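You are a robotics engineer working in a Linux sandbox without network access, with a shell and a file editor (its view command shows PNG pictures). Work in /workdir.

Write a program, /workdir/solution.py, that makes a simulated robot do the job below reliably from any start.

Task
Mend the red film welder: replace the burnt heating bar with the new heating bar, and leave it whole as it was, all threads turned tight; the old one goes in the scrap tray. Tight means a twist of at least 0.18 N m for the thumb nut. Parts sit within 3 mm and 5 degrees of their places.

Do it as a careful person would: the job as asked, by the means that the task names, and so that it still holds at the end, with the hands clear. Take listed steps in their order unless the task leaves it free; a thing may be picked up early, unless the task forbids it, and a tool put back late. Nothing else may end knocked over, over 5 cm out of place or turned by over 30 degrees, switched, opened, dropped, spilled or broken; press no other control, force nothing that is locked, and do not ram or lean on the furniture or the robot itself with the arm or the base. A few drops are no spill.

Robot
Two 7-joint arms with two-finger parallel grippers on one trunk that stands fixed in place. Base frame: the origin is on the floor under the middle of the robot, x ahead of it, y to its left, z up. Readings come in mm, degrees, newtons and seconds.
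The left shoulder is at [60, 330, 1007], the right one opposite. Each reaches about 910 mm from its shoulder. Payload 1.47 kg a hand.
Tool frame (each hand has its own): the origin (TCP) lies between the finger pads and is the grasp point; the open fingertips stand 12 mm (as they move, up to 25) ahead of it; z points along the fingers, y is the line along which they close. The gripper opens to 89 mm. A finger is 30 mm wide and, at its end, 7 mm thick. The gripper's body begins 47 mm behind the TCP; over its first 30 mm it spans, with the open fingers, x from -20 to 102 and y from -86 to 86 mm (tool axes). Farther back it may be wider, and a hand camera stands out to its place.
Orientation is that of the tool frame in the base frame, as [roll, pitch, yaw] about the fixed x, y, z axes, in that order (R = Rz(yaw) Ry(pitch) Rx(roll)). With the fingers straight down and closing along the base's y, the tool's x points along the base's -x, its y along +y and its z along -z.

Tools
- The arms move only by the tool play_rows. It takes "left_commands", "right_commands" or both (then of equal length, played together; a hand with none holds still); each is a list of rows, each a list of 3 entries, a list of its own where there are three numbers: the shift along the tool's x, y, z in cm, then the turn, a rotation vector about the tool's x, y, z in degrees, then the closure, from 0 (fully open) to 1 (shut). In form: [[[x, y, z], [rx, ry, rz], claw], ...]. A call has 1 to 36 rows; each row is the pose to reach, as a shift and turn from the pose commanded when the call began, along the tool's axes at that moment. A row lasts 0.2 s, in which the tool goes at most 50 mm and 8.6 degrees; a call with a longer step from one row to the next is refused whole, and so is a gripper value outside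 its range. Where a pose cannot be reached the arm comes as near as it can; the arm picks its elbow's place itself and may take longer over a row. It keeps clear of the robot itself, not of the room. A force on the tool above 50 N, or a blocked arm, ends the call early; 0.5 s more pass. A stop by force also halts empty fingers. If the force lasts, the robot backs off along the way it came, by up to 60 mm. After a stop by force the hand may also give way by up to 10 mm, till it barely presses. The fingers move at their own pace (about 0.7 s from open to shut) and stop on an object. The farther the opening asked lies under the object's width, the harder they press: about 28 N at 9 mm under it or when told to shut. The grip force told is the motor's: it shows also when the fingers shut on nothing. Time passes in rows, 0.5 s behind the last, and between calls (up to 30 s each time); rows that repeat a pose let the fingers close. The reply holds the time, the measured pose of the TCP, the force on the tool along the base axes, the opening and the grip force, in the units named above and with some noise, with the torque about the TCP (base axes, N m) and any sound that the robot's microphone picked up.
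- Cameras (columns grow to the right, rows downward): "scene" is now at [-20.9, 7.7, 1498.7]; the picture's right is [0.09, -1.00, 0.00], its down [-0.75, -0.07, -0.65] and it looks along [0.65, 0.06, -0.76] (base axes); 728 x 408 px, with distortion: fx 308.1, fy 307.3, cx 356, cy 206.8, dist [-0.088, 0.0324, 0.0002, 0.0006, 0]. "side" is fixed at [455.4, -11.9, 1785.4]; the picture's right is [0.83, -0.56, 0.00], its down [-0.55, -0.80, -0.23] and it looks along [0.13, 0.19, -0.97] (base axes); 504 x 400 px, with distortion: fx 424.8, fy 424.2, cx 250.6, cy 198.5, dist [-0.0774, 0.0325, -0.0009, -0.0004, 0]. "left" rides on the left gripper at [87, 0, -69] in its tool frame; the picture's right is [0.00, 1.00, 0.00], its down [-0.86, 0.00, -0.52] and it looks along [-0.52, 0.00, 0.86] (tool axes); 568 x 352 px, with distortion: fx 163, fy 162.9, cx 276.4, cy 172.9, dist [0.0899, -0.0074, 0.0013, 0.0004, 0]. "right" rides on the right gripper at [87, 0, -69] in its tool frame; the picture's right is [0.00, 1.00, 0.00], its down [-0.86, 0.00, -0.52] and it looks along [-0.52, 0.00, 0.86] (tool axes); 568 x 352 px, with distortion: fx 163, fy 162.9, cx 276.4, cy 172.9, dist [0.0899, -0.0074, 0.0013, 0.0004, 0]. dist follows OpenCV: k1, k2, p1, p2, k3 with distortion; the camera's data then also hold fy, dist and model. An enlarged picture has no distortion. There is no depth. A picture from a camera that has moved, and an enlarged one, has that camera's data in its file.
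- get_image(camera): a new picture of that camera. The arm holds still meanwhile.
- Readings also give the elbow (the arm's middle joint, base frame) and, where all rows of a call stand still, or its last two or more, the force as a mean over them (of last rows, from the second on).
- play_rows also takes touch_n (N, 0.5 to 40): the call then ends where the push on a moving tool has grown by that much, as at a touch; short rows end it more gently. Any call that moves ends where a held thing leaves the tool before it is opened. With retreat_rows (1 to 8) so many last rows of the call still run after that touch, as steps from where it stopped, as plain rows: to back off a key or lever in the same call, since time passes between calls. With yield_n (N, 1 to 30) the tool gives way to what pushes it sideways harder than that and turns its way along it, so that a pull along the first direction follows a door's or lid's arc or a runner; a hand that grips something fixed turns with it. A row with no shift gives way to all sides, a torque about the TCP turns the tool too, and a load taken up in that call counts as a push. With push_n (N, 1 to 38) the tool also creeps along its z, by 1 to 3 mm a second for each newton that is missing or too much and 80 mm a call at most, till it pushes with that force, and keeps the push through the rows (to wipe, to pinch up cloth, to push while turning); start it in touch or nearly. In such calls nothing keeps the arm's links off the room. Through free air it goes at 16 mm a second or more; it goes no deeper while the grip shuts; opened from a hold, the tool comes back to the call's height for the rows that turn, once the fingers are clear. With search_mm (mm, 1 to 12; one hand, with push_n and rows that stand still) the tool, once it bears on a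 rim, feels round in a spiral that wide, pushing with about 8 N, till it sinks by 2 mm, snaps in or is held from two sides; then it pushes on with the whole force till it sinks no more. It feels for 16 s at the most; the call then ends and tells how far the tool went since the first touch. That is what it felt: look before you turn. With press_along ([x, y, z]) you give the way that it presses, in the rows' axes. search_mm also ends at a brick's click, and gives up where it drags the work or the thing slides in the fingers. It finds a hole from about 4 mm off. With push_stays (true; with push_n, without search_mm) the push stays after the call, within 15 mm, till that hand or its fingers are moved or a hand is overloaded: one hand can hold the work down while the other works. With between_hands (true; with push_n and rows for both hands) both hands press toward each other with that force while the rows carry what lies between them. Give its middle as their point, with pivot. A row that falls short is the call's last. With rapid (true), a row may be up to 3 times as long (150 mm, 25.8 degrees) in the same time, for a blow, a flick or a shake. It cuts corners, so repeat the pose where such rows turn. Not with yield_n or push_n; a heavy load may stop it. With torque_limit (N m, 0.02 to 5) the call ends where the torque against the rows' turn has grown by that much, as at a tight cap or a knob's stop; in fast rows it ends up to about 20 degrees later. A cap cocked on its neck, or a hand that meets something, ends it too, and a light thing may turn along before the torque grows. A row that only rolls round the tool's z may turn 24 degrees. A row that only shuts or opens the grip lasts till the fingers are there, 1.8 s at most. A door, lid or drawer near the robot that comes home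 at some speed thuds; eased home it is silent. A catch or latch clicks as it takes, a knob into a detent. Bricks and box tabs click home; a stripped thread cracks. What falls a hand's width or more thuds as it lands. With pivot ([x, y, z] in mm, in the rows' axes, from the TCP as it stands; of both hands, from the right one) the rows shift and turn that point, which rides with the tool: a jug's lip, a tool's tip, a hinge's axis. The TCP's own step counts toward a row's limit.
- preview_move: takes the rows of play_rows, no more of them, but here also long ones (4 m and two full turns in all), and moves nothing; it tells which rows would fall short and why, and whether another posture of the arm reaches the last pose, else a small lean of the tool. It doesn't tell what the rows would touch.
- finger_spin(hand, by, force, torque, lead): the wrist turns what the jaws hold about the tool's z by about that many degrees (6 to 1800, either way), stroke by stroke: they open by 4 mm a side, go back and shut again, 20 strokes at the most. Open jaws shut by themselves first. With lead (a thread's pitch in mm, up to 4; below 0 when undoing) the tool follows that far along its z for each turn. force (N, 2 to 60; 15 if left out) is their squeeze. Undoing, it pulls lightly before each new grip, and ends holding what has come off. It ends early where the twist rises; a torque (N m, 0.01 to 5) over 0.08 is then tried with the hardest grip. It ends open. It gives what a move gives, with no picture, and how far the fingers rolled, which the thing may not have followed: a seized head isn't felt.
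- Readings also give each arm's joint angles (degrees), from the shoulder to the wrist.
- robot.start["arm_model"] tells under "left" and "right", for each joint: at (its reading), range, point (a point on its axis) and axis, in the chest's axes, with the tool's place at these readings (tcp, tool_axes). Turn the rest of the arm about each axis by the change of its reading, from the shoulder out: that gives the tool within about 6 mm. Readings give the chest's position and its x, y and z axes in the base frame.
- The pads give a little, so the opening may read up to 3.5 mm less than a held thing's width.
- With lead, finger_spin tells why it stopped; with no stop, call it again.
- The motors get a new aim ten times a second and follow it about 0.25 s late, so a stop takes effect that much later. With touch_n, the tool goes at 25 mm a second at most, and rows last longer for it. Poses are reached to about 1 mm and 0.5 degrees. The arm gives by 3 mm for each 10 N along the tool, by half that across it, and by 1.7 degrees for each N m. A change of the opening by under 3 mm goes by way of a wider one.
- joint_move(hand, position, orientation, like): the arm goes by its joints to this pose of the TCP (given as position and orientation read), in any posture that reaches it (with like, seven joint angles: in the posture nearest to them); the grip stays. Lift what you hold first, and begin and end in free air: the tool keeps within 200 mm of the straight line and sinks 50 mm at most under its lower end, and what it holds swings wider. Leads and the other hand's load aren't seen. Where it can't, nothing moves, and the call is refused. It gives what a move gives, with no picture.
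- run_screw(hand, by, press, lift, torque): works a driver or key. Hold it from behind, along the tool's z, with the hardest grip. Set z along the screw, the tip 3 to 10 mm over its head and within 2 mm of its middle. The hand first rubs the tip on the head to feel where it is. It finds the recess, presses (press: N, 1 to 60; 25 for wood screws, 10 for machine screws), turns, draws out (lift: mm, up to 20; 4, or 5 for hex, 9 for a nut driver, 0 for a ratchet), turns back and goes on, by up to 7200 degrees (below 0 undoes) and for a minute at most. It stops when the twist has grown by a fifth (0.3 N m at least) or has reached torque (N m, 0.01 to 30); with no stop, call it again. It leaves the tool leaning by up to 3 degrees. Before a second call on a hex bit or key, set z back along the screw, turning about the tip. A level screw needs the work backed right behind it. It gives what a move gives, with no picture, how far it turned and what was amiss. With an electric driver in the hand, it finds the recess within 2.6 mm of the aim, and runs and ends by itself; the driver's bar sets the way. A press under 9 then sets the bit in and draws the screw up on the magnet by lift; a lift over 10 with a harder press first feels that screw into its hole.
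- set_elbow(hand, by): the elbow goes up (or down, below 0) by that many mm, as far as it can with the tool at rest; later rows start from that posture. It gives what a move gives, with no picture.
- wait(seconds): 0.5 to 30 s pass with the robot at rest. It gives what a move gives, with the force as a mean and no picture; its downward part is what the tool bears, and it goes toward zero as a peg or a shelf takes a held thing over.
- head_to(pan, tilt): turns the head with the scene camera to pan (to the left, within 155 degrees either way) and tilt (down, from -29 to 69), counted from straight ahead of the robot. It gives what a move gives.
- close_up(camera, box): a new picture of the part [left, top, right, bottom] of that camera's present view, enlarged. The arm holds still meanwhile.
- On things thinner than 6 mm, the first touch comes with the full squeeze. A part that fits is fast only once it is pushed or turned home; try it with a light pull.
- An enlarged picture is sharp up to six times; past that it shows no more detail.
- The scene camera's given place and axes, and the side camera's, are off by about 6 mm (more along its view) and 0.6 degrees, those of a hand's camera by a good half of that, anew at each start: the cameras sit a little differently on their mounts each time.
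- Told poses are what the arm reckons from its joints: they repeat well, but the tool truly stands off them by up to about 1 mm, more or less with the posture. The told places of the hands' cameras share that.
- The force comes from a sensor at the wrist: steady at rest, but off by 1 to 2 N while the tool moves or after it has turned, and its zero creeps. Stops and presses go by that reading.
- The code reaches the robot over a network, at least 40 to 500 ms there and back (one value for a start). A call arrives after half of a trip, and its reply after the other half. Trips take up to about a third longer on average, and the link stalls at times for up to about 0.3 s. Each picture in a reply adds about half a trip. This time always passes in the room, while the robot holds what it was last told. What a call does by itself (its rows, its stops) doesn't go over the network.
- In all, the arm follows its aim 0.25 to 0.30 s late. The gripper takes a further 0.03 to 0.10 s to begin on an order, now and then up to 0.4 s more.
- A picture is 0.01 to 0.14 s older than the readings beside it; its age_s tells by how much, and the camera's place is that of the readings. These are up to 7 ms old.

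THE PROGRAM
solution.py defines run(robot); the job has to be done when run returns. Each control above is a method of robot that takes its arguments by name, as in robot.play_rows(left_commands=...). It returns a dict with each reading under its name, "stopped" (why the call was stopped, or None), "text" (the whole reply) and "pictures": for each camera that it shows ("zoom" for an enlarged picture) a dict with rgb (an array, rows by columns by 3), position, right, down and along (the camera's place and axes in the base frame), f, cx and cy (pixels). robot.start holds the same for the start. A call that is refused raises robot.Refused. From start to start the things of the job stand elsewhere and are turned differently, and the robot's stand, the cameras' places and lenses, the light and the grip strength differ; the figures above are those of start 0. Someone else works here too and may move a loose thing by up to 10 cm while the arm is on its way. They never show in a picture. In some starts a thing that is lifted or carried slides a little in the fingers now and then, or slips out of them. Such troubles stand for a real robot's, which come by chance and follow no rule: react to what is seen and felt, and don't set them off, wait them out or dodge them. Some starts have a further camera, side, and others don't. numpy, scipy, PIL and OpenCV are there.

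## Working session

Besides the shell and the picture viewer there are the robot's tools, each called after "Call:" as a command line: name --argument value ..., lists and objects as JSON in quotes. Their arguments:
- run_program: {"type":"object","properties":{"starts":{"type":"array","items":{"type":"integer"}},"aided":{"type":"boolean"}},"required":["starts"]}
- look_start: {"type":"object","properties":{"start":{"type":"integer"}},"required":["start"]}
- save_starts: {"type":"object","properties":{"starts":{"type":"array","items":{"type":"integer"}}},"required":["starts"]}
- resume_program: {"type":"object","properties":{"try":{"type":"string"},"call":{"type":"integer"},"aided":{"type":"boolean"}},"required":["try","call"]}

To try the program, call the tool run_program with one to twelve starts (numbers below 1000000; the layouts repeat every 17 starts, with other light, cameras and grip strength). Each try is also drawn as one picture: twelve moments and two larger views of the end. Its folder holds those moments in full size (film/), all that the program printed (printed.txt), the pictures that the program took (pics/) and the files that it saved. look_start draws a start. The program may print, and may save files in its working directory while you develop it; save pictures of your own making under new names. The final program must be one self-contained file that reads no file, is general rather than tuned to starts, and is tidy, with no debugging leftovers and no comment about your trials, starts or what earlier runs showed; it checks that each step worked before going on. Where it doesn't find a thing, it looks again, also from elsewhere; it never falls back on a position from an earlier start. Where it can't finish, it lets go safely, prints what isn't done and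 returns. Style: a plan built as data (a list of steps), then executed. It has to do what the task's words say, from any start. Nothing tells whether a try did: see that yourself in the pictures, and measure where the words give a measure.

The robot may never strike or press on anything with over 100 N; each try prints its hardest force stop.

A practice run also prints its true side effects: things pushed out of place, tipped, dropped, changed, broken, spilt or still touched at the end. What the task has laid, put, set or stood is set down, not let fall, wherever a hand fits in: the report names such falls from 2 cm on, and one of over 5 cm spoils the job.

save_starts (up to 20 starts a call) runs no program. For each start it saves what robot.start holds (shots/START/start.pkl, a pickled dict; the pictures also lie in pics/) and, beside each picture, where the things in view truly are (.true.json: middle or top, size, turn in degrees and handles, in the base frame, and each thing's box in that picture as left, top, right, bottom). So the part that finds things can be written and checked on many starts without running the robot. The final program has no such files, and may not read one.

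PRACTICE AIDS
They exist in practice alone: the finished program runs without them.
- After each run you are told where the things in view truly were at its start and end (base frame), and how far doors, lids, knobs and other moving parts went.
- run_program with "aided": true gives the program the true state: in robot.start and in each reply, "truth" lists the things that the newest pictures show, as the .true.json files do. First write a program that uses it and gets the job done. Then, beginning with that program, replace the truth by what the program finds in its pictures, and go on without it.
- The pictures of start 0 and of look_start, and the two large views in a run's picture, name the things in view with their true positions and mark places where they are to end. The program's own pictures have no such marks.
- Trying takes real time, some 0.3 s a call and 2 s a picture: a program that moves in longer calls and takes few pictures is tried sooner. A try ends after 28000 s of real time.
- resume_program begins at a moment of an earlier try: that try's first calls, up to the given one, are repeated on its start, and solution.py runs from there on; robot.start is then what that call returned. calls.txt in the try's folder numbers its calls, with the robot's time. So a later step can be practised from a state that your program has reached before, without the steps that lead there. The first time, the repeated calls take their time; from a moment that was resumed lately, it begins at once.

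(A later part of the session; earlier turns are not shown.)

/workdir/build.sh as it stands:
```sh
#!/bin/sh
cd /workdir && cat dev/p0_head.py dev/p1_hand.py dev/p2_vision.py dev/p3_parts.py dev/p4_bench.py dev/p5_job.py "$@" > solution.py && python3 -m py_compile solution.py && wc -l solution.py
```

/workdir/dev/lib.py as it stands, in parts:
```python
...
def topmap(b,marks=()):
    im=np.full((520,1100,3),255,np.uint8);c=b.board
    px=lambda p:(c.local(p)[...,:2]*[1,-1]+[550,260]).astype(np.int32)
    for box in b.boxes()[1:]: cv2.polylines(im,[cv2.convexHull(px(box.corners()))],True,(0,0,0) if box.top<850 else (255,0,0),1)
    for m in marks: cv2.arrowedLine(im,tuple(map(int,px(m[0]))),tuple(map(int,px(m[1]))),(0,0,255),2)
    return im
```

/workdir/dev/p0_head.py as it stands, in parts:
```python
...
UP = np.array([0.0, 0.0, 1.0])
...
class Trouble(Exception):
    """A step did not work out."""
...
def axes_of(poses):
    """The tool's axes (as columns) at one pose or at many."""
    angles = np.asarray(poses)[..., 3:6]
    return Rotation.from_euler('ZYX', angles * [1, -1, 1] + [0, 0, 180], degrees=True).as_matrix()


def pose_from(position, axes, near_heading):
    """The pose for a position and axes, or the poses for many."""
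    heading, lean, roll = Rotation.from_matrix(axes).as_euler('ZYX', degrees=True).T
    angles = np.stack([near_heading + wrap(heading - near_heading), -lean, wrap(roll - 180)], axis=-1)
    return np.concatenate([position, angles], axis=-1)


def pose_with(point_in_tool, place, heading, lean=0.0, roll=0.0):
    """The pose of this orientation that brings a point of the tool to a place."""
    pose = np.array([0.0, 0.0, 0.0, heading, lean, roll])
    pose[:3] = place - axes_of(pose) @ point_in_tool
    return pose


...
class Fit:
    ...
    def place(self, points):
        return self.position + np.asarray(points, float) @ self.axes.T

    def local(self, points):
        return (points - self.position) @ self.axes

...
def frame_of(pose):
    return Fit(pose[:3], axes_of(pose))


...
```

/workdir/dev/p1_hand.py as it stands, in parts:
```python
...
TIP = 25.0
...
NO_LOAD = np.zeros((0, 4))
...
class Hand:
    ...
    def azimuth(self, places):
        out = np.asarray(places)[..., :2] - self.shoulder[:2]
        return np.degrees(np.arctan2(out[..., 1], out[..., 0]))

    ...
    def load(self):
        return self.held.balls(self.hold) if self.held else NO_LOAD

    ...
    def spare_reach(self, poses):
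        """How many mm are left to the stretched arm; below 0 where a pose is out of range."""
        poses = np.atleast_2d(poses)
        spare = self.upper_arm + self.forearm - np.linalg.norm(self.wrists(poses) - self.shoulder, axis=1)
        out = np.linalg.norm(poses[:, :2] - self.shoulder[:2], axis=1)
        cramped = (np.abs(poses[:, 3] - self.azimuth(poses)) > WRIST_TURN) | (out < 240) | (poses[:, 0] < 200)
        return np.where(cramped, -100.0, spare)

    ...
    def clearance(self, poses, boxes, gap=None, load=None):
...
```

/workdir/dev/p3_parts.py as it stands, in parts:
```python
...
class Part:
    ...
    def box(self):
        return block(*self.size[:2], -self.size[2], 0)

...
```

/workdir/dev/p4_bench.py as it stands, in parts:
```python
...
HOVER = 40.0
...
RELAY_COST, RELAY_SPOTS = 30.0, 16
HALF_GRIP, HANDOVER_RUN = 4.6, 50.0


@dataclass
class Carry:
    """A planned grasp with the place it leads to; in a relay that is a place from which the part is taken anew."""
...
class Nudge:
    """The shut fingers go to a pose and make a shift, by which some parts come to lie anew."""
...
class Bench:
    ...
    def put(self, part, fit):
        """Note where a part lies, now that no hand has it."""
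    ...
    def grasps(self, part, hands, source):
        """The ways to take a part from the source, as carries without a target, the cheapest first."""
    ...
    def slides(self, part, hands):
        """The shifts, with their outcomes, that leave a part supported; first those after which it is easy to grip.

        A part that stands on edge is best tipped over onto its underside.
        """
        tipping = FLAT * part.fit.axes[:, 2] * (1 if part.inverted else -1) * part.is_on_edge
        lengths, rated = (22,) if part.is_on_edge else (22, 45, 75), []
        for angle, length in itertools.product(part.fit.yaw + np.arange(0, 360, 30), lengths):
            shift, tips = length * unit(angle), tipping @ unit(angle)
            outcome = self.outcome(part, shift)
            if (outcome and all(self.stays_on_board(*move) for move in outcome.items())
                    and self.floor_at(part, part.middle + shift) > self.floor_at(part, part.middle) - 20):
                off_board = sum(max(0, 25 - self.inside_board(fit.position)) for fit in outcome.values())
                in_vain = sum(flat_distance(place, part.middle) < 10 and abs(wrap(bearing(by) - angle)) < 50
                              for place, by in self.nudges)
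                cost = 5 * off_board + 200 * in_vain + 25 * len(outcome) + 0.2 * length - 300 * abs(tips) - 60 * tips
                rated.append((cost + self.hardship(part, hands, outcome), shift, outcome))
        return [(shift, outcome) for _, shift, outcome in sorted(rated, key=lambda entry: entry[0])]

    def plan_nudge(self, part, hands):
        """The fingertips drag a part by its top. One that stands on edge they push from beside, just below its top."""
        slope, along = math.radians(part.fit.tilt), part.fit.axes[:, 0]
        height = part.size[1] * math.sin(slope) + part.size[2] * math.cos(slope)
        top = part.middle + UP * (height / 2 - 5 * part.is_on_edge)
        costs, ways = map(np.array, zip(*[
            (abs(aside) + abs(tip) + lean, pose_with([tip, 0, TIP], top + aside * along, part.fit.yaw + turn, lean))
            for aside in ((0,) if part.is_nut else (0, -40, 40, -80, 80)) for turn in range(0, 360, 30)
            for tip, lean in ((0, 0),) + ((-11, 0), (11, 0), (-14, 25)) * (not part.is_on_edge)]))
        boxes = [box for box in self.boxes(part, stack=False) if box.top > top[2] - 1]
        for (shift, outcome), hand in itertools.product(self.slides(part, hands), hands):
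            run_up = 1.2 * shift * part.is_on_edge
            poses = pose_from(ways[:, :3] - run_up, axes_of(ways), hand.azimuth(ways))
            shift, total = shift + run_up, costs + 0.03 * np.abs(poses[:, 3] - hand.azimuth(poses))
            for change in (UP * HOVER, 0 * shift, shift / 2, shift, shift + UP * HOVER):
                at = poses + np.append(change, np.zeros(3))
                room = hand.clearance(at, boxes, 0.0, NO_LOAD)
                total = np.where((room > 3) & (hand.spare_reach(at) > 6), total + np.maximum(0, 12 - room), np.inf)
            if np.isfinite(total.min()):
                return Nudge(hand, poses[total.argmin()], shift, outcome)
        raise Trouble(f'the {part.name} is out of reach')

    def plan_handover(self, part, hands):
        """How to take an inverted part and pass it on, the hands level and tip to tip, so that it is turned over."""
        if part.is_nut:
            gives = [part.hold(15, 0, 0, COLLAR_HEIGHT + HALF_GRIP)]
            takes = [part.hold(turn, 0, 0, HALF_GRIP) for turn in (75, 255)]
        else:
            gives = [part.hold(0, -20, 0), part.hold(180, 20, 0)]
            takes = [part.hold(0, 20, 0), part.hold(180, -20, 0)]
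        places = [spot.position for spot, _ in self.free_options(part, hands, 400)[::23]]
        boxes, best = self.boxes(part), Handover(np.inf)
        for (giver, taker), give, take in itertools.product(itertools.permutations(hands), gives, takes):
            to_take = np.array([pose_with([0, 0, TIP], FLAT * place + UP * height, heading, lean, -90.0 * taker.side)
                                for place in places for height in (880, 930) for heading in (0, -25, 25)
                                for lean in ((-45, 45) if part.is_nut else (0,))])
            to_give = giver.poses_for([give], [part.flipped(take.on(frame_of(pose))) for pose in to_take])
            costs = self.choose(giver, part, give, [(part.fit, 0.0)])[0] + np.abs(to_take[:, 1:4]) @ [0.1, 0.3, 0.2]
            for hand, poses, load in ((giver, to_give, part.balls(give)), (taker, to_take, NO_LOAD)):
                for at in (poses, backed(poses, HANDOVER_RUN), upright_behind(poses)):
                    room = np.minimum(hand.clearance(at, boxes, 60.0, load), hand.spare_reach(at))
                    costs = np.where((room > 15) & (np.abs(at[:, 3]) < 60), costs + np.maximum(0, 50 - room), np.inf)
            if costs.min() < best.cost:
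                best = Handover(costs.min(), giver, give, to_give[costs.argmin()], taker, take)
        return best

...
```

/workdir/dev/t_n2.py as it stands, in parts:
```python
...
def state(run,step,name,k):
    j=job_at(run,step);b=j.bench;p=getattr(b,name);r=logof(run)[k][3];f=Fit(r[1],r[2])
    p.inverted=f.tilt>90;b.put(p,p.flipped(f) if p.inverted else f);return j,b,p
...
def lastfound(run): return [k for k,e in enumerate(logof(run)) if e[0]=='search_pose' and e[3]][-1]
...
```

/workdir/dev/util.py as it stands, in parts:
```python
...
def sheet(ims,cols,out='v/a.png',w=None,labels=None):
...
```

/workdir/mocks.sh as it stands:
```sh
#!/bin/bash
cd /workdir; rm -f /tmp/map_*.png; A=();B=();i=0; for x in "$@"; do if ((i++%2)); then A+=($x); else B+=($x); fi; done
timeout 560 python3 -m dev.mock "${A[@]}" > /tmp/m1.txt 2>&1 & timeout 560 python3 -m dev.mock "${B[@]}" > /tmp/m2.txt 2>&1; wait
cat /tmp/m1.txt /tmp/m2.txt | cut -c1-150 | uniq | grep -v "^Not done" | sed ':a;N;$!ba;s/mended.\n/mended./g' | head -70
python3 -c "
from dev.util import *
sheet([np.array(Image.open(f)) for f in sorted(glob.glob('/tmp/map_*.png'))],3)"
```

```bash
cd /workdir && cat dev/p1_hand.py
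```

```text
# ---------------------------------------------------------------- the arms

FULL_GAP = 89.0
TIP = 25.0
FINGER_HALF_WIDTH = 15.0
NO_LOAD = np.zeros((0, 4))
ROWS_PER_CALL = 36
WRIST_TURN = 140.0
FAR = 60.0


def closure(gap):
    return float(np.clip(1 - gap / FULL_GAP, 0, 1))


class Hand:
    """One arm: its readings, its reach, its bulk and its moves."""

    def __init__(self, robot, name):
        self.robot, self.name = robot, name
        self.side = 1 if name == 'left' else -1
        self._measure_links(robot.start)
        turned = self.side * robot.start[name + '_joint angles'][6]
        self.pose = np.array([0, 0, 0, turned + self.azimuth(robot.start[name + '_position']), 0, 0])
        self.mounts, self.offset = [], np.zeros(3)
        self.read(robot.start)
        self.aim = self.pose.copy()
        self.opening = self.gap
        self.rest = np.array([300.0, 480.0 * self.side, 1060.0, -90.0 * self.side, 0.0, 0.0])
        self.held, self.hold, self.rest_joints = None, None, None
        self.lens = robot.get_image(camera=name)['pictures'][name]
        self.learn_mount(View(self.lens))
        self.camera_fix, self.calibrated = np.zeros(6), False

    def _measure_links(self, start):
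        model = start['arm_model'][self.name]
        points, tool_z = np.array(model['point']), np.array(model['tool_axes'][2])
        self.shoulder = np.array(start['chest position']) + points[1] @ np.array(start['chest axes'])
        self.upper_arm = np.linalg.norm(points[3] - points[1])
        self.forearm = np.linalg.norm(points[5] - points[3])
        wrist = points[5] - np.array(model['tcp'])
        self.wrist_back = -wrist @ tool_z
        self.wrist_aside = np.linalg.norm(wrist + self.wrist_back * tool_z)

    def azimuth(self, places):
        out = np.asarray(places)[..., :2] - self.shoulder[:2]
        return np.degrees(np.arctan2(out[..., 1], out[..., 0]))

    def read(self, reply):
        name = self.name
        axes = Rotation.from_euler('xyz', reply[name + '_orientation'], degrees=True).as_matrix()
        self.told = Fit(np.array(reply[name + '_position']), axes)
        self.pose = pose_from(self.told.position + self.offset, axes, self.pose[3])
        self.gap, self.reply = reply[name + '_finger_gap'], reply

    @property
    def frame(self):
        return frame_of(self.pose)

    @property
    def twist(self):
        """The torque on the tool about the upright, counterclockwise."""
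        return self.reply[self.name + '_ft_torque'][2]

    @property
    def load(self):
        return self.held.balls(self.hold) if self.held else NO_LOAD

    def poses_for(self, holds, fits):
        """The poses that bring a thing, which lies at a hold in the tool's frame, to a fit; for many of either."""
        axes = np.array([fit.axes for fit in fits]) @ np.array([hold.axes.T for hold in holds])
        offsets = axes @ np.array([hold.position for hold in holds])[..., None]
        positions = np.array([fit.position for fit in fits]) - offsets[..., 0]
        return pose_from(positions, axes, self.azimuth(positions))

    # The hand's camera.

    def learn_mount(self, view):
        """The told places of tool and camera differ by the camera's place on the hand and by a small steady offset."""
        self.mounts.append((self.told.axes, view.told_position - self.told.position, self.told.axes.T @ view.told_axes))
        tools, aparts, turns = zip(*self.mounts)
        rows = np.vstack([np.hstack([tool, np.eye(3)]) for tool in tools] + [0.2 * np.eye(6)[3:]])
        best = np.linalg.lstsq(rows, np.append(aparts, np.zeros(3)), rcond=None)[0]
        self.aim[:3] += best[3:] - self.offset
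        self.eye, self.offset = Fit(best[:3], Rotation.from_matrix(turns).mean().as_matrix()), best[3:]

    def view_from(self, frame):
        """The geometry of a picture taken with the tool in this frame."""
        eye = self.eye.on(frame)
        return View({**self.lens, 'position': eye.position, **dict(zip(('right', 'down', 'along'), eye.axes.T))})

    def mask(self, view, frame, gap, load=True):
        for piece in hand_hulls(gap):
            view.hide(frame.place(piece))
        if load and self.held:
            view.hide(self.held.box.on(self.hold.on(frame)).corners(1.08))
        return view

    def look(self, points=None, at_load=False):
        """A picture; with points, a close-up of them. The arm creeps after a move, so its pose is taken anew."""
        if points is None:
            picture = self.robot.get_image(camera=self.name)['pictures'][self.name]
        else:
            box = self.view_from(self.frame).box_round(points)
            picture = self.robot.close_up(camera=self.name, box=box)['pictures']['zoom']
        view = View(picture, self.camera_fix)
        self.learn_mount(view)
        frame = ORIGIN.within(self.eye).on(Fit(view.told_position, view.told_axes))
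        self.pose = pose_from(frame.position, frame.axes, self.pose[3])
        return self.mask(view, frame, self.gap, not at_load)

    def sees(self, poses, points, gap):
        """At which of the poses the camera has all the points in view, past the fingers and their load."""
        view = self.mask(self.view_from(ORIGIN), ORIGIN, gap)
        view.free = cv2.erode(view.free, np.ones((9, 9)))
        pixels = view.project(np.einsum('nmi,nij->nmj', points - poses[:, None, :3], axes_of(poses)))
        inside = np.all(np.abs(pixels - view.middle) < view.middle * [0.75, 0.85], axis=-1)
        return np.all(inside & view.shows(pixels), axis=1)

    # What the arm can reach and what room it takes.

    def wrists(self, poses):
        along = axes_of(poses)[:, :, 2]
        flange = poses[:, :3] - self.wrist_back * along
        inward = self.shoulder - flange
        inward -= along * np.sum(inward * along, axis=1, keepdims=True)
        return flange + self.wrist_aside * inward / np.linalg.norm(inward, axis=1, keepdims=True)

    def spare_reach(self, poses):
        """How many mm are left to the stretched arm; below 0 where a pose is out of range."""
        poses = np.atleast_2d(poses)
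        spare = self.upper_arm + self.forearm - np.linalg.norm(self.wrists(poses) - self.shoulder, axis=1)
        out = np.linalg.norm(poses[:, :2] - self.shoulder[:2], axis=1)
        cramped = (np.abs(poses[:, 3] - self.azimuth(poses)) > WRIST_TURN) | (out < 240) | (poses[:, 0] < 200)
        return np.where(cramped, -100.0, spare)

    @staticmethod
    def finger_balls(gap):
        y = gap / 2
        return np.array([(x, s * (y + out), z, radius) for s in (-1, 1) for x, out, z, radius in (
            (-10, 4, TIP - 5, 5), (0, 4, TIP - 5, 5), (10, 4, TIP - 5, 5), (-8, 8, 4, 9), (8, 8, 4, 9),
            (0, 14, -18, 17), (0, 28, -45, 18))])

    BODY_BALLS = np.array([(0, -32, -72, 30), (0, 32, -72, 30), (0, 0, -72, 28), (0, -22, -110, 42),
                           (0, 22, -110, 42), (0, 0, -160, 48), (0, 0, -205, 52), (0, 0, -250, 56),
                           (87, 0, -72, 24), (65, 0, -112, 18)], float)
    # From the wrist toward the elbow, from there outward, and the radius.
    ARM_BALLS = np.array([(0, 0, 56), (0, 52, 56), (70, 45, 54), (140, 25, 56), (210, 0, 64)], float)

    @staticmethod
    def corners(poses, gap):
        """The points (pose, point, xyz) of fingertips, body and camera that may be the first to meet a floor."""
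        tips = [(x, gap / 2 + 7, TIP) for x in (-FINGER_HALF_WIDTH, FINGER_HALF_WIDTH)]
        local = [(x, side * y, z) for side in (-1, 1) for x, y, z in tips + [(-30, 70, -45), (112, 25, -55)]]
        return poses[:, None, :3] + np.einsum('nij,mj->nmi', axes_of(poses), local)

    def balls(self, poses, gap, load):
        """Centres (pose, ball, xyz) and radii of balls that stand for hand, load, wrist and forearm."""
        local, axes = np.vstack([self.finger_balls(gap), self.BODY_BALLS, load]), axes_of(poses)
        centres = poses[:, None, :3] + np.einsum('nij,mj->nmi', axes, local[:, :3])
        wrists = self.wrists(poses)
        inward = self.shoulder - wrists
        span = np.linalg.norm(inward, axis=1, keepdims=True)
        cosine = np.clip((self.forearm ** 2 + span ** 2 - self.upper_arm ** 2) / (2 * self.forearm * span), -1, 1)
        to_elbow = cosine * inward / span + 0.7 * np.sqrt(1 - cosine ** 2) * UP
        outward = self.side * np.cross(axes[:, :, 2], to_elbow)
        outward /= np.linalg.norm(outward, axis=1, keepdims=True) + 1e-6
        arm = wrists[:, None] + self.ARM_BALLS[:, :2] @ np.stack([to_elbow, outward], axis=1)
        return np.concatenate([centres, arm], axis=1), np.append(local[:, 3], self.ARM_BALLS[:, 2])

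    def clearance(self, poses, boxes, gap=None, load=None):
        poses = np.atleast_2d(poses)
        centres, radii = self.balls(poses, self.gap if gap is None else gap, self.load if load is None else load)
        room = np.full(len(poses), FAR)
        for box in boxes:
            low = (centres[..., 2] - radii).min(axis=0, initial=np.inf) < box.top + FAR
            if low.any():
                room = np.minimum(room, (box.distance(centres[:, low]) - radii[low]).min(axis=1))
        return room

    # Moves.

    def rows(self, poses, gaps):
        start = axes_of(self.aim)
        turns = Rotation.from_matrix(start.T @ axes_of(poses)).as_rotvec(degrees=True)
        shifts = (np.array(poses)[:, :3] - self.aim[:3]) @ start / 10
        return [[shift.tolist(), turn.tolist(), closure(gap)] for shift, turn, gap in zip(shifts, turns, gaps)]

    def took(self, reply, poses, gaps):
        """Take in the reply to some rows, and keep track of the pose that is now commanded."""
        path = np.array([self.aim] + list(poses))
        turned = self.side * reply[self.name + '_joint angles'][6] + self.azimuth(reply[self.name + '_position'])
        self.pose[3] = np.clip(turned, path[:, 3].min(), path[:, 3].max()) if reply['stopped'] else path[-1, 3]
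        self.read(reply)
        self.opening = gaps[-1]
        error = np.abs(self.pose - path[-1])
        self.aim = self.pose.copy() if reply['stopped'] or error.max() > 4 else path[-1].copy()
        return reply['stopped']

    def play(self, poses, gaps=None, **options):
        """Run through the poses, one a row. Returns why the move was stopped, if it was."""
        gaps = [self.opening] * len(poses) if gaps is None else gaps
        for first in range(0, len(poses), ROWS_PER_CALL):
            part = poses[first:first + ROWS_PER_CALL], gaps[first:first + ROWS_PER_CALL]
            reply = self.robot.play_rows(**{self.name + '_commands': self.rows(*part)}, **options)
            if self.took(reply, *part):
                return reply['stopped']
        return None

    def move(self, *waypoints, gap=None, step=45.0, turn=8.3, rest=0, **options):
        poses, last = [], self.aim
        for waypoint in waypoints:
            poses += between(last, waypoint, step, turn)
            last = waypoint
        poses += [last] * rest
        return self.play(poses, [self.opening if gap is None else gap] * len(poses), **options)

    def set_gap(self, gap, rest=1):
        return self.move(self.aim, gap=gap, rest=rest)

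    def glide(self, *waypoints, **options):
        """A move through free air. Where it ends tells more closely which pose is commanded."""
        stopped = self.move(*waypoints, rest=1, **options)
        self.aim = (self.aim + self.pose) / 2
        return stopped

    def settle(self, target, within=0.5):
        """In free air: aim anew until place and heading are those of the target."""
        for _ in range(3):
            if max(flat_distance(self.pose, target), abs(self.pose[3] - target[3])) > within:
                self.glide(target)

    def unwind(self):
        """At the rest pose: bring the joints back to the posture that they first had there."""
        joints = self.reply[self.name + '_joint angles']
        self.rest_joints = self.rest_joints or joints
        if np.abs(np.subtract(joints, self.rest_joints))[[1, 4, 5]].max() > 35:
            reply = self.robot.joint_move(hand=self.name, position=self.rest[:3].tolist(),
                                          orientation=[180.0, 0.0, self.rest[3]], like=self.rest_joints)
            self.took(reply, [self.rest], [self.opening])
            self.aim = self.pose.copy()

    def press(self, poses, **options):
        """Run through the poses while pressing down lightly."""
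        self.play(poses, push_n=4.0, press_along=(-UP @ axes_of(self.aim)).tolist(), **options)
        self.aim = self.pose.copy()

    def route(self, goal, boxes, height, gap):
        """Waypoints to the goal: straight, or else at the travel height and round whatever stands up that high."""
        def free(start, end):
            poses = np.array([start] + between(start, end, 12, 6))
            spare, clear = self.spare_reach(poses), self.clearance(poses, boxes, gap)
            return (spare.min() >= min(4, spare[0] - 1, spare[-1] - 1)
                    and clear.min() >= min(22, clear[0] - 2, clear[-1] - 2))

        if free(self.aim, goal):
            return [goal]
        first, last = (at_height(pose, max(pose[2], height)) for pose in (self.aim, goal))
        way, rest = [first], [last] if free(first, last) else self.detour(first, last, boxes, gap)
        while rest:
            farthest = next((k for k in range(len(rest) - 1, 0, -1) if free(way[-1], rest[k])), 0)
            way, rest = way + [rest[farthest]], rest[farthest + 1:]
        way = [self.aim] + way + [goal]
        return [end for start, end in zip(way, way[1:]) if np.abs(end - start).max() > 0.01]

    def detour(self, first, last, boxes, gap):
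        """The cheapest chain of poses through a lattice that is laid beside the straight line."""
        line, count = np.array([first] + between(first, last, 20, 10)), 22
        aside = np.moveaxis(np.mgrid[-count:count + 1, -count:count + 1], 0, -1) * 22.0
        lattice = line[:, None, None] + np.pad(aside, ((0, 0), (0, 0), (0, 4)))
        poses, cells = lattice.reshape(-1, 6), np.arange(lattice[..., 0].size).reshape(lattice.shape[:3])
        start, end = cells[0, count, count], cells[-1, count, count]
        spare, room = self.spare_reach(poses), np.zeros(len(poses))
        usable = spare >= min(4, spare[start], spare[end])
        room[usable] = self.clearance(poses[usable], [box for box in boxes if box.top > first[2] - 150], gap)
        usable &= room >= min(12, room[start], room[end])
        padded = np.pad(cells, 1, mode='edge')
        nearby = np.lib.stride_tricks.sliding_window_view(padded, (3, 3, 3)).reshape(-1, 27)
        froms, tos = np.nonzero(usable[:, None] & usable[nearby])
        froms, tos = np.unique(np.column_stack([froms, nearby[froms, tos]]), axis=0).T
        costs = (np.linalg.norm(poses[tos] - poses[froms], axis=1) + 1) * (1 + np.maximum(0, 45 - room[tos]) / 6)
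        graph = sparse.csr_matrix((costs, (froms, tos)), shape=(len(poses), len(poses)))
        came_from, chain = csgraph.dijkstra(graph, indices=start, return_predecessors=True)[1], [end]
        while came_from[chain[0]] != start:
            if came_from[chain[0]] < 0:
                raise Trouble(f'the {self.name} hand has no free way')
            chain.insert(0, came_from[chain[0]])
        return list(poses[chain])
```

```bash
cd /workdir && export OMP_NUM_THREADS=1 && time python3 -m dev.t_n2; sed -n 150,277p dev/p3_parts.py
```

```text
030_start70 [675. 186. 753.] axis [0.89 0.46 0.01] welder-local [-60. -60. 753.] [632, 803] slides [[-20.0, -10.0], [-22.0, 1.0], [-12.0, -19.0], [1.0, 22.0], [-19.0, 12.0], [-1.0, -22.0], [-10.0, 20.0], [10.0, -20.0]] 8
030_start71 [645. 313. 747.] axis [0. 0. 1.] welder-local [-171.  -51.  747.] [586, 870] slides [[-4.0, -22.0], [-7.0, 21.0], [-8.0, -44.0]] 3
030_start72 [ 733. -285.  754.] axis [-0.02  1.    0.01] welder-local [133.  -9. 754.] [911, 674] slides [[22.0, 1.0]] 1
        return fit.moved([0, 0, -self.size[2], roll, 0, 0]).moved([0, 0, self.size[2], 0, 0, 0])


def fallen_poses(part, near, floors, count):
    """Many ways in which a part may have come to rest about a place: flat, on its side or leaning."""
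    random = np.random.default_rng(0)

    def either(*choices):
        picks = random.integers(len(choices), size=count)
        return np.choose(picks, [random.uniform(*choice, count) for choice in choices])

    if part.is_nut:
        shifts, order = (16, 16), 'ZXZ'
        turns = [either((0, 360)), either((0, 0), (90, 90), (180, 180), (0, 180), (0, 180)), either((0, 30))]
    else:
        shifts, order = (40, 20), 'ZYX'
        turns = [random.normal(0, 3, count), either((0, 0), (-22, 22)),
                 either((0, 0), (0, 0), (0, 0), (90, 90), (-50, 50))]
    axes = yaw_matrix(near.yaw) @ Rotation.from_euler(order, np.column_stack(turns), degrees=True).as_matrix()
    scatter = (random.uniform(-1, 1, (count, 3)) * [*shifts, 0]) @ yaw_matrix(near.yaw).T
    positions = near.place(part.box.centre) + scatter - axes @ part.box.centre
    positions[:, 2] = random.choice(floors, count) - (axes[:, 2] @ part.wire.points.T).min(axis=1)
    return positions, axes


def find_fallen(views, part, near, solids, floors):
    """The frame in the true top face of a part that lies anyhow among some solids, or None."""
    wire, shades = part.wire, [part.likeness(view.rgb).astype(np.float32) for view in views]
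    spots = ring(8, 8).points if part.is_nut else np.array([(x, y, 0) for x in (-101, 101) for y in (-4, 0, 4)])
    spots, cores = spots + part.box.centre, part.balls(ORIGIN)[::3, :3]

    def placed(points, positions, axes):
        return positions[:, None] + points @ np.swapaxes(axes, 1, 2)

    def likely(positions, axes):
        room = np.min([box.distance(placed(cores, positions, axes)).min(axis=1) for box in solids], axis=0)
        return (room > -1) * (0.3 + 0.7 * shade_at(views, shades, placed(spots, positions, axes)))

    def doubt(axes):
        """A steep bar is easily seen in any straight rim."""
        return 0.18 * (np.abs(axes[..., 2, 2]) < 0.8) * (not part.is_nut)

    positions, axes = fallen_poses(part, near, floors, 30000)
    best = np.argsort(-likely(positions, axes), kind='stable')[:6000]
    fits = search_poses(views, wire, positions[best], axes[best],
                        lambda at, axes: likely(at, axes) * (1 - doubt(axes) / 2))
    if part.is_nut:
        fits += [fit.moved([0, 0, COLLAR_HEIGHT - part.size[2], 180, 0, 0]) for fit in fits[:3]]
    fits = [polish(views, wire, fit) for fit in fits]
    fits = [fit for fit in fits if fit.support > (0.72 if part.is_nut else 0.5) + doubt(fit.axes) and fit.seen > 0.4
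            and likely(fit.position[None], fit.axes[None])[0] > 0.75]
    if not fits:
        return None
    fit = best_of(fits)
    if part.is_nut:
        return fit
    fit = part.flipped(fit) if fit.tilt > 90 else fit
    if part.paint_at is None:
        return fit
    painted = fit.place([[(side * part.paint_at, y, 0) for side in (-1, 1) for y in (-2, 2)]])
    return part.flipped(fit) if shade_at(views, shades, painted)[0] > 0.55 else fit


def find_block(view, shade, box, near, within, step=4, margin=20.0):
    """A first guess at a block's frame, from its colour."""
    chart = Map(view, FLAT * near + UP * box.centre[2], within + box.half[0] + margin, max(4.0, box.half[0] / 60))
    fit = match_patch(chart, shade(chart.rgb), 2 * box.half[:2], range(0, 180, step), margin, within)
    return level(fit.position, fit.yaw)


def find_welder(view, near, within, yaw=None):
    """The arm tells the ends apart; where the heading is known it counts for little."""
    base, shade = find_block(view, redness, WELDER_BASE, near, within), redness(view.rgb)
    yaws = (base.yaw, base.yaw + 180) if yaw is None else (yaw + wrap(base.yaw - yaw, 180),)
    starts = [level(base.position - WELDER_BASE.centre[0] * unit(turn), turn) for turn in yaws]
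    starts += [] if yaw is None else [level(near, yaw)]
    arm_weight = 1 if yaw is None else 0.1
    shape = [(WELDER_BASE, 1), (WELDER_STACK, 0), (WELDER_ARM, arm_weight), (ARM_PAD, 0), (ARM_HANDLE, 0)]
    return max((fit_shape(view, shade, shape, start) for start in starts), key=lambda fit: fit.support * fit.seen)


def find_tray(view, near, within):
    return fit_shape(view, yellowness(view.rgb), [(TRAY, 1)], find_block(view, yellowness, TRAY, near, within))


def find_board(view, near):
    return fit_shape(view, warmth(view.rgb), [(BOARD, 1)], find_block(view, warmth, BOARD, near, 330, 3, 35.0))


def find_rails(view, bar):
    """The rails show by the dark lines beside them. A bar square across them hides one end but marks their middle."""
    chart = Map(view, FLAT * bar.position + UP * (RAIL_TOP - 3), 230.0, 2.0)
    light = chart.tones[..., 1]
    groove = ramp(cv2.morphologyEx(light, cv2.MORPH_BLACKHAT, np.ones((13, 13))), 0.05, 0.25)
    rails = match_patch(chart, groove, (150, 10), bar.yaw + 90 + np.arange(-20, 21, 2), 10, 120, pair=110)
    rails.axes = yaw_matrix(rails.yaw + 180 * (rails.local(bar.position)[0] > 0))
    along, across, _ = np.moveaxis(rails.local(chart.points), -1, 0)
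    steps, on_rail = np.arange(0, 120, 2), np.abs(np.abs(across) - 55) < 5
    dark = np.array([chart.mean(groove, on_rail & (np.abs(along - step) < 2)) for step in steps])
    end = steps[np.cumsum(dark - 0.5 * dark[:10].mean()).argmax()]
    rails.position = FLAT * rails.place([end - RAILS[0].half[0], 0, 0])
    along, across, _ = bar.local(rails.position)
    if abs(along) < 20 and abs(wrap(rails.yaw - bar.yaw - 90, 180)) < 6:
        return replace(level(bar.place([0, across, 0]), bar.yaw + 90), support=rails.support)
    return rails


def search_part(view, part, near, within, top):
    """Likely places of a part that lies flat with its top at this height, the best first."""
    centre = FLAT * near + UP * top
    chart = Map(view, centre, within + part.outline.radius, max(1.5, within / 180, 0.8 / view.scale_at(centre)))
    if not chart.valid.any():
        return []
    shade = ramp(chart.standing_out(part.contrast, 70), 0.06, 0.2)
    spots = ramp(np.abs(chart.standing_out((0, 1, 0), 15)), 0.04, 0.25)
    angles = np.arange(0, 1 if part.is_nut else 180, 2)
    places = [match_patch(chart, shade, part.size[:2], angles, 10, within)]
    if not part.is_nut:
        places.append(match_patch(chart, spots, (5, 5), angles, 3, within, pair=2 * HOLE_X).moved([0, 0, 0, 0, 0, 90]))
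    places += match_outline(chart, part.outline, angles[::2], within, 1.2, 0.08, 4, 12)
    fits = [fit_outline([view], part.outline, place, np.array([5, 5, 1, 0, 0, 3]), (4.0, 2.0, 1.0)) for place in places]
    for fit in fits:
        face = chart.mean(shade, part.box.on(fit).distance(chart.points) < 1.5)
        aparts = [np.linalg.norm(chart.points - hole.on(fit).position, axis=-1) for hole in part.holes]
        holes = np.mean([chart.mean(spots, apart < 3) - chart.mean(spots, np.abs(apart - 6.5) < 1.5)
                         for apart in aparts])
        fit.support = (fit.support + 0.5 * face + 0.7 * ramp(holes, 0, 0.6)) / 2.2 * min(fit.seen + 0.3, 1)
    return sorted(fits, key=lambda fit: -fit.support)
real	0m3.274s
user	0m3.052s
sys	0m0.196s
```

View /workdir/v/a.png

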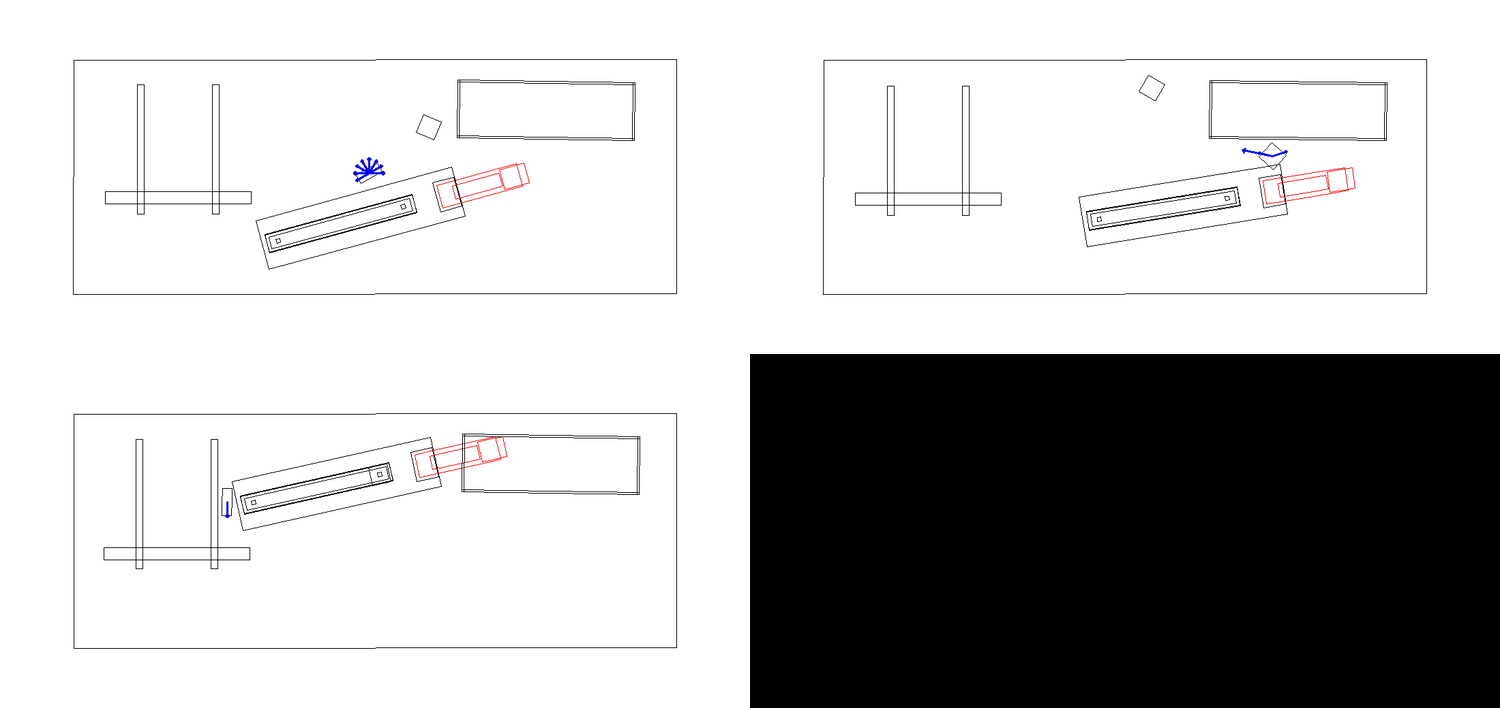

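```bash
cd /workdir && grep -n "def pose_with" -A8 dev/p0_head.py && ./py <<'E'
from dev.ed import *
cut(B,"    def plan_nudge(self, part, hands):","    def plan_handover(self, part, hands):",'''    def plan_nudge(self, part, hands):
        """The fingertips drag a part by its top. Where there is room, they push one that stands on edge from beside."""
        slope, along = math.radians(part.fit.tilt), part.fit.axes[:, 0]
        height = part.size[1] * math.sin(slope) + part.size[2] * math.cos(slope)
        top = part.middle + UP * (height / 2 - 5 * part.is_on_edge)
        costs, ways = map(np.array, zip(*[
            (abs(aside) + abs(x) + abs(lean) + abs(roll),
             pose_with([x, y, TIP], top + aside * along, part.fit.yaw + turn, lean, roll))
            for aside in ((0,) if part.is_nut else (0, -40, 40, -80, 80)) for turn in range(0, 360, 15)
            for x, y, lean, roll in NUDGE_TIPS]))
        boxes = [box for box in self.boxes(part, stack=False) if box.top > top[2] - 1]
        run_ups = (1.2, 0.0) if part.is_on_edge else (0.0,)
        for (shift, outcome), run_up, hand in itertools.product(self.slides(part, hands), run_ups, hands):
            poses = pose_from(ways[:, :3] - run_up * shift, axes_of(ways), hand.azimuth(ways))
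            shift, total = shift * (1 + run_up), costs + 0.03 * np.abs(poses[:, 3] - hand.azimuth(poses))
            for change in (0 * shift, shift, shift / 2, UP * HOVER, shift + UP * HOVER):
                left = np.isfinite(total)
                at = poses[left] + np.append(change, np.zeros(3))
                room = hand.clearance(at, boxes, 0.0, NO_LOAD)
                total[left] += np.where((room > 3) & (hand.spare_reach(at) > 6), np.maximum(0, 12 - room), np.inf)
            if np.isfinite(total.min()):
                return Nudge(hand, poses[total.argmin()], shift, outcome)
        raise Trouble(f'the {part.name} is out of reach')

''')
sub(B,"HALF_GRIP, HANDOVER_RUN = 4.6, 50.0\n","""HALF_GRIP, HANDOVER_RUN = 4.6, 50.0
# Which point (x, y) of the shut fingertips touches a part, and how the hand then leans and rolls.
NUDGE_TIPS = [(0, 0, 0, 0), (-11, 0, 0, 0), (11, 0, 0, 0), (-14, 0, 25, 0), (14, 0, -25, 0),
              (0, 5, 0, 15), (0, -5, 0, -15), (0, 5, 0, 30), (0, -5, 0, -30)]
""")
E
./py <<'E'
from dev.lib import *
load('p0_head','p2_vision','p1_hand','p3_parts','p4_bench','p5_job')
for l,r in((25,0),(-25,0),(0,30),(0,-30)):
    f=frame_of(np.array([0,0,0,0,l,r],float))
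    print(l,r,[ (p,round(f.place(p)[2],1)) for p in ([14,0,25],[-14,0,25],[0,5,25],[0,-5,25])])
E
```

```text
65:def pose_with(point_in_tool, place, heading, lean=0.0, roll=0.0):
66-    """The pose of this orientation that brings a point of the tool to a place."""
67-    pose = np.array([0.0, 0.0, 0.0, heading, lean, roll])
68-    pose[:3] = place - axes_of(pose) @ point_in_tool
69-    return pose
70-
71-
72-def raised(pose, by):
73-    return pose + np.array([0, 0, by, 0, 0, 0])
25 0 [([14, 0, 25], np.float64(-16.7)), ([-14, 0, 25], np.float64(-28.6)), ([0, 5, 25], np.float64(-22.7)), ([0, -5, 25], np.float64(-22.7))]
-25 0 [([14, 0, 25], np.float64(-28.6)), ([-14, 0, 25], np.float64(-16.7)), ([0, 5, 25], np.float64(-22.7)), ([0, -5, 25], np.float64(-22.7))]
0 30 [([14, 0, 25], np.float64(-21.7)), ([-14, 0, 25], np.float64(-21.7)), ([0, 5, 25], np.float64(-24.2)), ([0, -5, 25], np.float64(-19.2))]
0 -30 [([14, 0, 25], np.float64(-21.7)), ([-14, 0, 25], np.float64(-21.7)), ([0, 5, 25], np.float64(-19.2)), ([0, -5, 25], np.float64(-24.2))]
```

```bash
cd /workdir && export OMP_NUM_THREADS=1 && cat > dev/t_n3.py <<'E'
from dev.t_n2 import *
ims=[]
for run,step,name,k in CASES:
    j,b,p=state(run,step,name,lastfound(run));marks=[];im=topmap(b)
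    for k in range(5):
        g=b.grasps(p,j.hands,p.fit)
        if g: print(run,name,'grasp',round(g[0].cost),g[0].hand.name);break
        t=time.time()
        try: n=b.plan_nudge(p,j.hands)
        except Trouble as e: print(run,e);break
        print(run,name,n.hand.name,n.pose.round(),n.shift.round(),[q.name for q in n.outcome],'%.0fs'%(time.time()-t))
        marks.append((n.pose[:3],n.pose[:3]+n.shift));b.nudges.append((p.middle,n.shift))
        for q,f in n.outcome.items(): b.put(q,f)
    ims.append(np.minimum(topmap(b,marks),im//3+170))
sheet(ims,2,w=750)
E
python3 -m dev.t_n3; cp v/a.png v/b.png; python3 -m dev.t_nudge
```

```text
030_start70 inner_nut left [675. 186. 787.  12.  -0.   0.] [-20. -10.   0.] ['thumb nut at the hinge'] 1s
030_start70 inner_nut grasp 32 left
030_start71 the thumb nut at the hinge is out of reach
030_start72 outer_nut right [ 736. -295.  788.  -73.   -0.    0.] [22.  1.  0.] ['outer thumb nut'] 0s
030_start72 outer_nut right [ 758. -294.  779.  -73.   -0.    0.] [-22.  -1.   0.] ['outer thumb nut'] 1s
030_start72 outer_nut right [ 736. -295.  779.  -73.   -0.    0.] [22.  1.  0.] ['outer thumb nut'] 1s
030_start72 outer_nut right [ 752. -295.  779.   77.   -0.    0.] [22.  1.  0.] ['outer thumb nut'] 1s
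030_start72 outer_nut right [ 774. -294.  779.   77.   -0.    0.] [-45.  -1.   0.] ['outer thumb nut'] 2s
028_start43 cover right [  9. -44.   0.] ['outer thumb nut', 'bar cover'] 2s
028_start43 cover grasp 42 right
028_start47 inner_nut left [  8. -21.   0.] ['thumb nut at the hinge'] 2s
028_start47 inner_nut left [-17.  14.   0.] ['thumb nut at the hinge', 'burnt heating bar'] 2s
028_start47 inner_nut grasp 76 left
028_start49 old_bar left [-26. -70.   0.] ['thumb nut at the hinge', 'burnt heating bar'] 2s
028_start49 old_bar grasp 33 left
028_start37 new_bar left [48.  1.  0.] ['new heating bar'] 1s
028_start37 new_bar grasp 11 left
028_start37 new_bar left [-19.  11.   0.] ['new heating bar'] 1s
028_start37 new_bar grasp 41 left
028_start38 inner_nut right [-65.  37.   0.] ['thumb nut at the hinge'] 5s
028_start38 inner_nut grasp 2 right
```

```bash
cd /workdir && export OMP_NUM_THREADS=1 && ./py <<'E'
from dev.t_n2 import *
run,step,name,k=CASES[1]
j,b,part=state(run,step,name,lastfound(run));hand=j.hands[0]
print(part.fit.position,part.askew,part.inverted,b.tray.local(part.middle))
top=part.middle+UP*7
boxes=[box for box in b.boxes(part,stack=False) if box.top>top[2]-1]
res=[]
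for turn in range(0,360,15):
  for x,y,lean,roll in NUDGE_TIPS+[(0,5,0,40),(0,-5,0,-40)]:
   for oy in (0,5,10):
    w=pose_with([x,y,TIP],top-oy*b.welder.axes[:,1],part.fit.yaw+turn,lean,roll)[None]
    p=pose_from(w[:,:3],axes_of(w),hand.azimuth(w))
    r=[hand.clearance(p,[bx],0.0,NO_LOAD)[0] for bx in boxes]
    res.append((round(min(r),1),turn,(x,y,lean,roll),oy,int(np.argmin(r)),boxes[int(np.argmin(r))].top,round(hand.spare_reach(p)[0])))
res.sort(key=lambda r:-r[0])
for r in res[:14]:print(r)
E
```

```text
[645.48 313.4  754.  ] False False [-36.73 -67.29 747.  ]
(np.float64(2.9), 75, (-14, 0, 25, 0), 10, 0, np.float64(784.0), 201)
(np.float64(2.9), 255, (14, 0, -25, 0), 10, 0, np.float64(784.0), 201)
(np.float64(2.5), 45, (0, 5, 0, 30), 0, 0, np.float64(784.0), 256)
(np.float64(2.5), 225, (0, -5, 0, -30), 0, 0, np.float64(784.0), 256)
(np.float64(2.1), 135, (0, 5, 0, 40), 5, 0, np.float64(784.0), 99)
(np.float64(2.1), 315, (0, -5, 0, -40), 5, 0, np.float64(784.0), -100)
(np.float64(2.0), 120, (0, 5, 0, 30), 5, 0, np.float64(784.0), 149)
(np.float64(2.0), 300, (0, -5, 0, -30), 5, 0, np.float64(784.0), -100)
(np.float64(1.9), 60, (0, 5, 0, 30), 0, 0, np.float64(784.0), 248)
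(np.float64(1.9), 240, (0, -5, 0, -30), 0, 0, np.float64(784.0), 248)
(np.float64(1.7), 15, (14, 0, -25, 0), 10, 0, np.float64(784.0), 181)
(np.float64(1.7), 135, (0, 5, 0, 30), 5, 0, np.float64(784.0), 114)
(np.float64(1.7), 315, (0, -5, 0, -30), 5, 0, np.float64(784.0), -100)
(np.float64(1.5), 45, (0, 5, 0, 15), 10, 5, np.float64(765.0), 211)
```

```bash
cd /workdir && export OMP_NUM_THREADS=1 && ./py <<'E'
from dev.ed import *
sub(B,"np.where((room > 3) & (hand.spare_reach(at) > 6), np.maximum(0, 12 - room), np.inf)","np.where((room > 1.5) & (hand.spare_reach(at) > 6), np.maximum(0, 12 - room), np.inf)")
E
python3 -m dev.t_n3
```

```text
030_start70 inner_nut left [675. 186. 787.  12.  -0.   0.] [-20. -10.   0.] ['thumb nut at the hinge'] 1s
030_start70 inner_nut grasp 32 left
030_start71 the thumb nut at the hinge is out of reach
030_start72 outer_nut right [ 710. -296.  788.  -73.   -0.    0.] [48.  2.  0.] ['outer thumb nut'] 0s
030_start72 outer_nut right [ 758. -294.  779.  -73.   -0.    0.] [-22.  -1.   0.] ['outer thumb nut'] 1s
030_start72 outer_nut right [ 736. -295.  779.  -73.   -0.    0.] [22.  1.  0.] ['outer thumb nut'] 1s
030_start72 outer_nut right [ 752. -295.  779.   77.   -0.    0.] [22.  1.  0.] ['outer thumb nut'] 1s
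030_start72 outer_nut right [ 774. -294.  779.   77.   -0.    0.] [-45.  -1.   0.] ['outer thumb nut'] 2s
```

```bash
cd /workdir && export OMP_NUM_THREADS=1 && ./py <<'E'
from dev.ed import *
sub(B,"""        for angle, length in itertools.product(part.fit.yaw + np.arange(0, 360, 30), lengths):
""","""        angles = np.append(part.fit.yaw + np.arange(0, 360, 30), self.welder.yaw + np.array([-6, 6, 174, 186]))
        for angle, length in itertools.product(angles, lengths):
""")
E
python3 -m dev.t_n3
```

```text
030_start70 inner_nut left [675. 186. 787.  12.  -0.   0.] [-20. -10.   0.] ['thumb nut at the hinge'] 2s
030_start70 inner_nut grasp 32 left
030_start71 inner_nut left [637. 313. 778. -85.  -0.  30.] [-2. 22.  0.] ['thumb nut at the hinge'] 2s
030_start71 inner_nut left [639. 342. 778.  35.  -0. -30.] [49. 57.  0.] ['thumb nut at the hinge'] 3s
030_start71 inner_nut left [692. 401. 778.   5.  -0. -30.] [-4. 45.  0.] ['thumb nut at the hinge'] 6s
030_start71 inner_nut grasp 41 left
030_start72 outer_nut right [ 710. -296.  788.  -73.   -0.    0.] [48.  2.  0.] ['outer thumb nut'] 0s
030_start72 outer_nut right [ 758. -294.  779.  -73.   -0.    0.] [-22.  -1.   0.] ['outer thumb nut'] 1s
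030_start72 outer_nut right [ 736. -295.  779.  -73.   -0.    0.] [22.  1.  0.] ['outer thumb nut'] 1s
030_start72 outer_nut right [ 752. -295.  779.   77.   -0.    0.] [22.  1.  0.] ['outer thumb nut'] 1s
030_start72 outer_nut right [ 774. -294.  779.   77.   -0.    0.] [-45.  -1.   0.] ['outer thumb nut'] 2s
```

```bash
cd /workdir && export OMP_NUM_THREADS=1 && ./build.sh dev/p9_debug.py && time ./mocks.sh 4 11 2 10 0 7 12 15
```

```text
2678 solution.py
===== 11 The welder is mended.   t=868 cpu 49 relays 0 cal 2 [('l', 0, 200), ('l', 20, 140)]
===== 10 The welder is mended.   t=1021 cpu 39 relays 2 cal 2 [('l', 0, 225), ('l', 32, 110)]
===== 7 The welder is mended.   t=907 cpu 31 relays 0 cal 2 [('l', 0, 205), ('l', 20, 130)]
===== 15 The welder is mended.   t=885 cpu 31 relays 0 cal 1 [('l', 0, 205), ('l', 8, 130)]
===== 4 The welder is mended.   t=768 cpu 41 relays 2 cal 2 [('r', 0, 185), ('r', 0, 270)]
===== 2 The welder is mended.   t=881 cpu 37 relays 0 cal 1 [('l', 0, 215), ('l', 26, 110)]
===== 0 The welder is mended.   t=699 cpu 35 relays 0 cal 2 [('l', 0, 215), ('l', 0, 270)]
===== 12 The welder is mended.   t=701 cpu 31 relays 0 cal 2 [('l', 0, 215), ('r', 0, 270)]
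real	2m31.526s
user	4m44.556s
sys	0m9.439s
```

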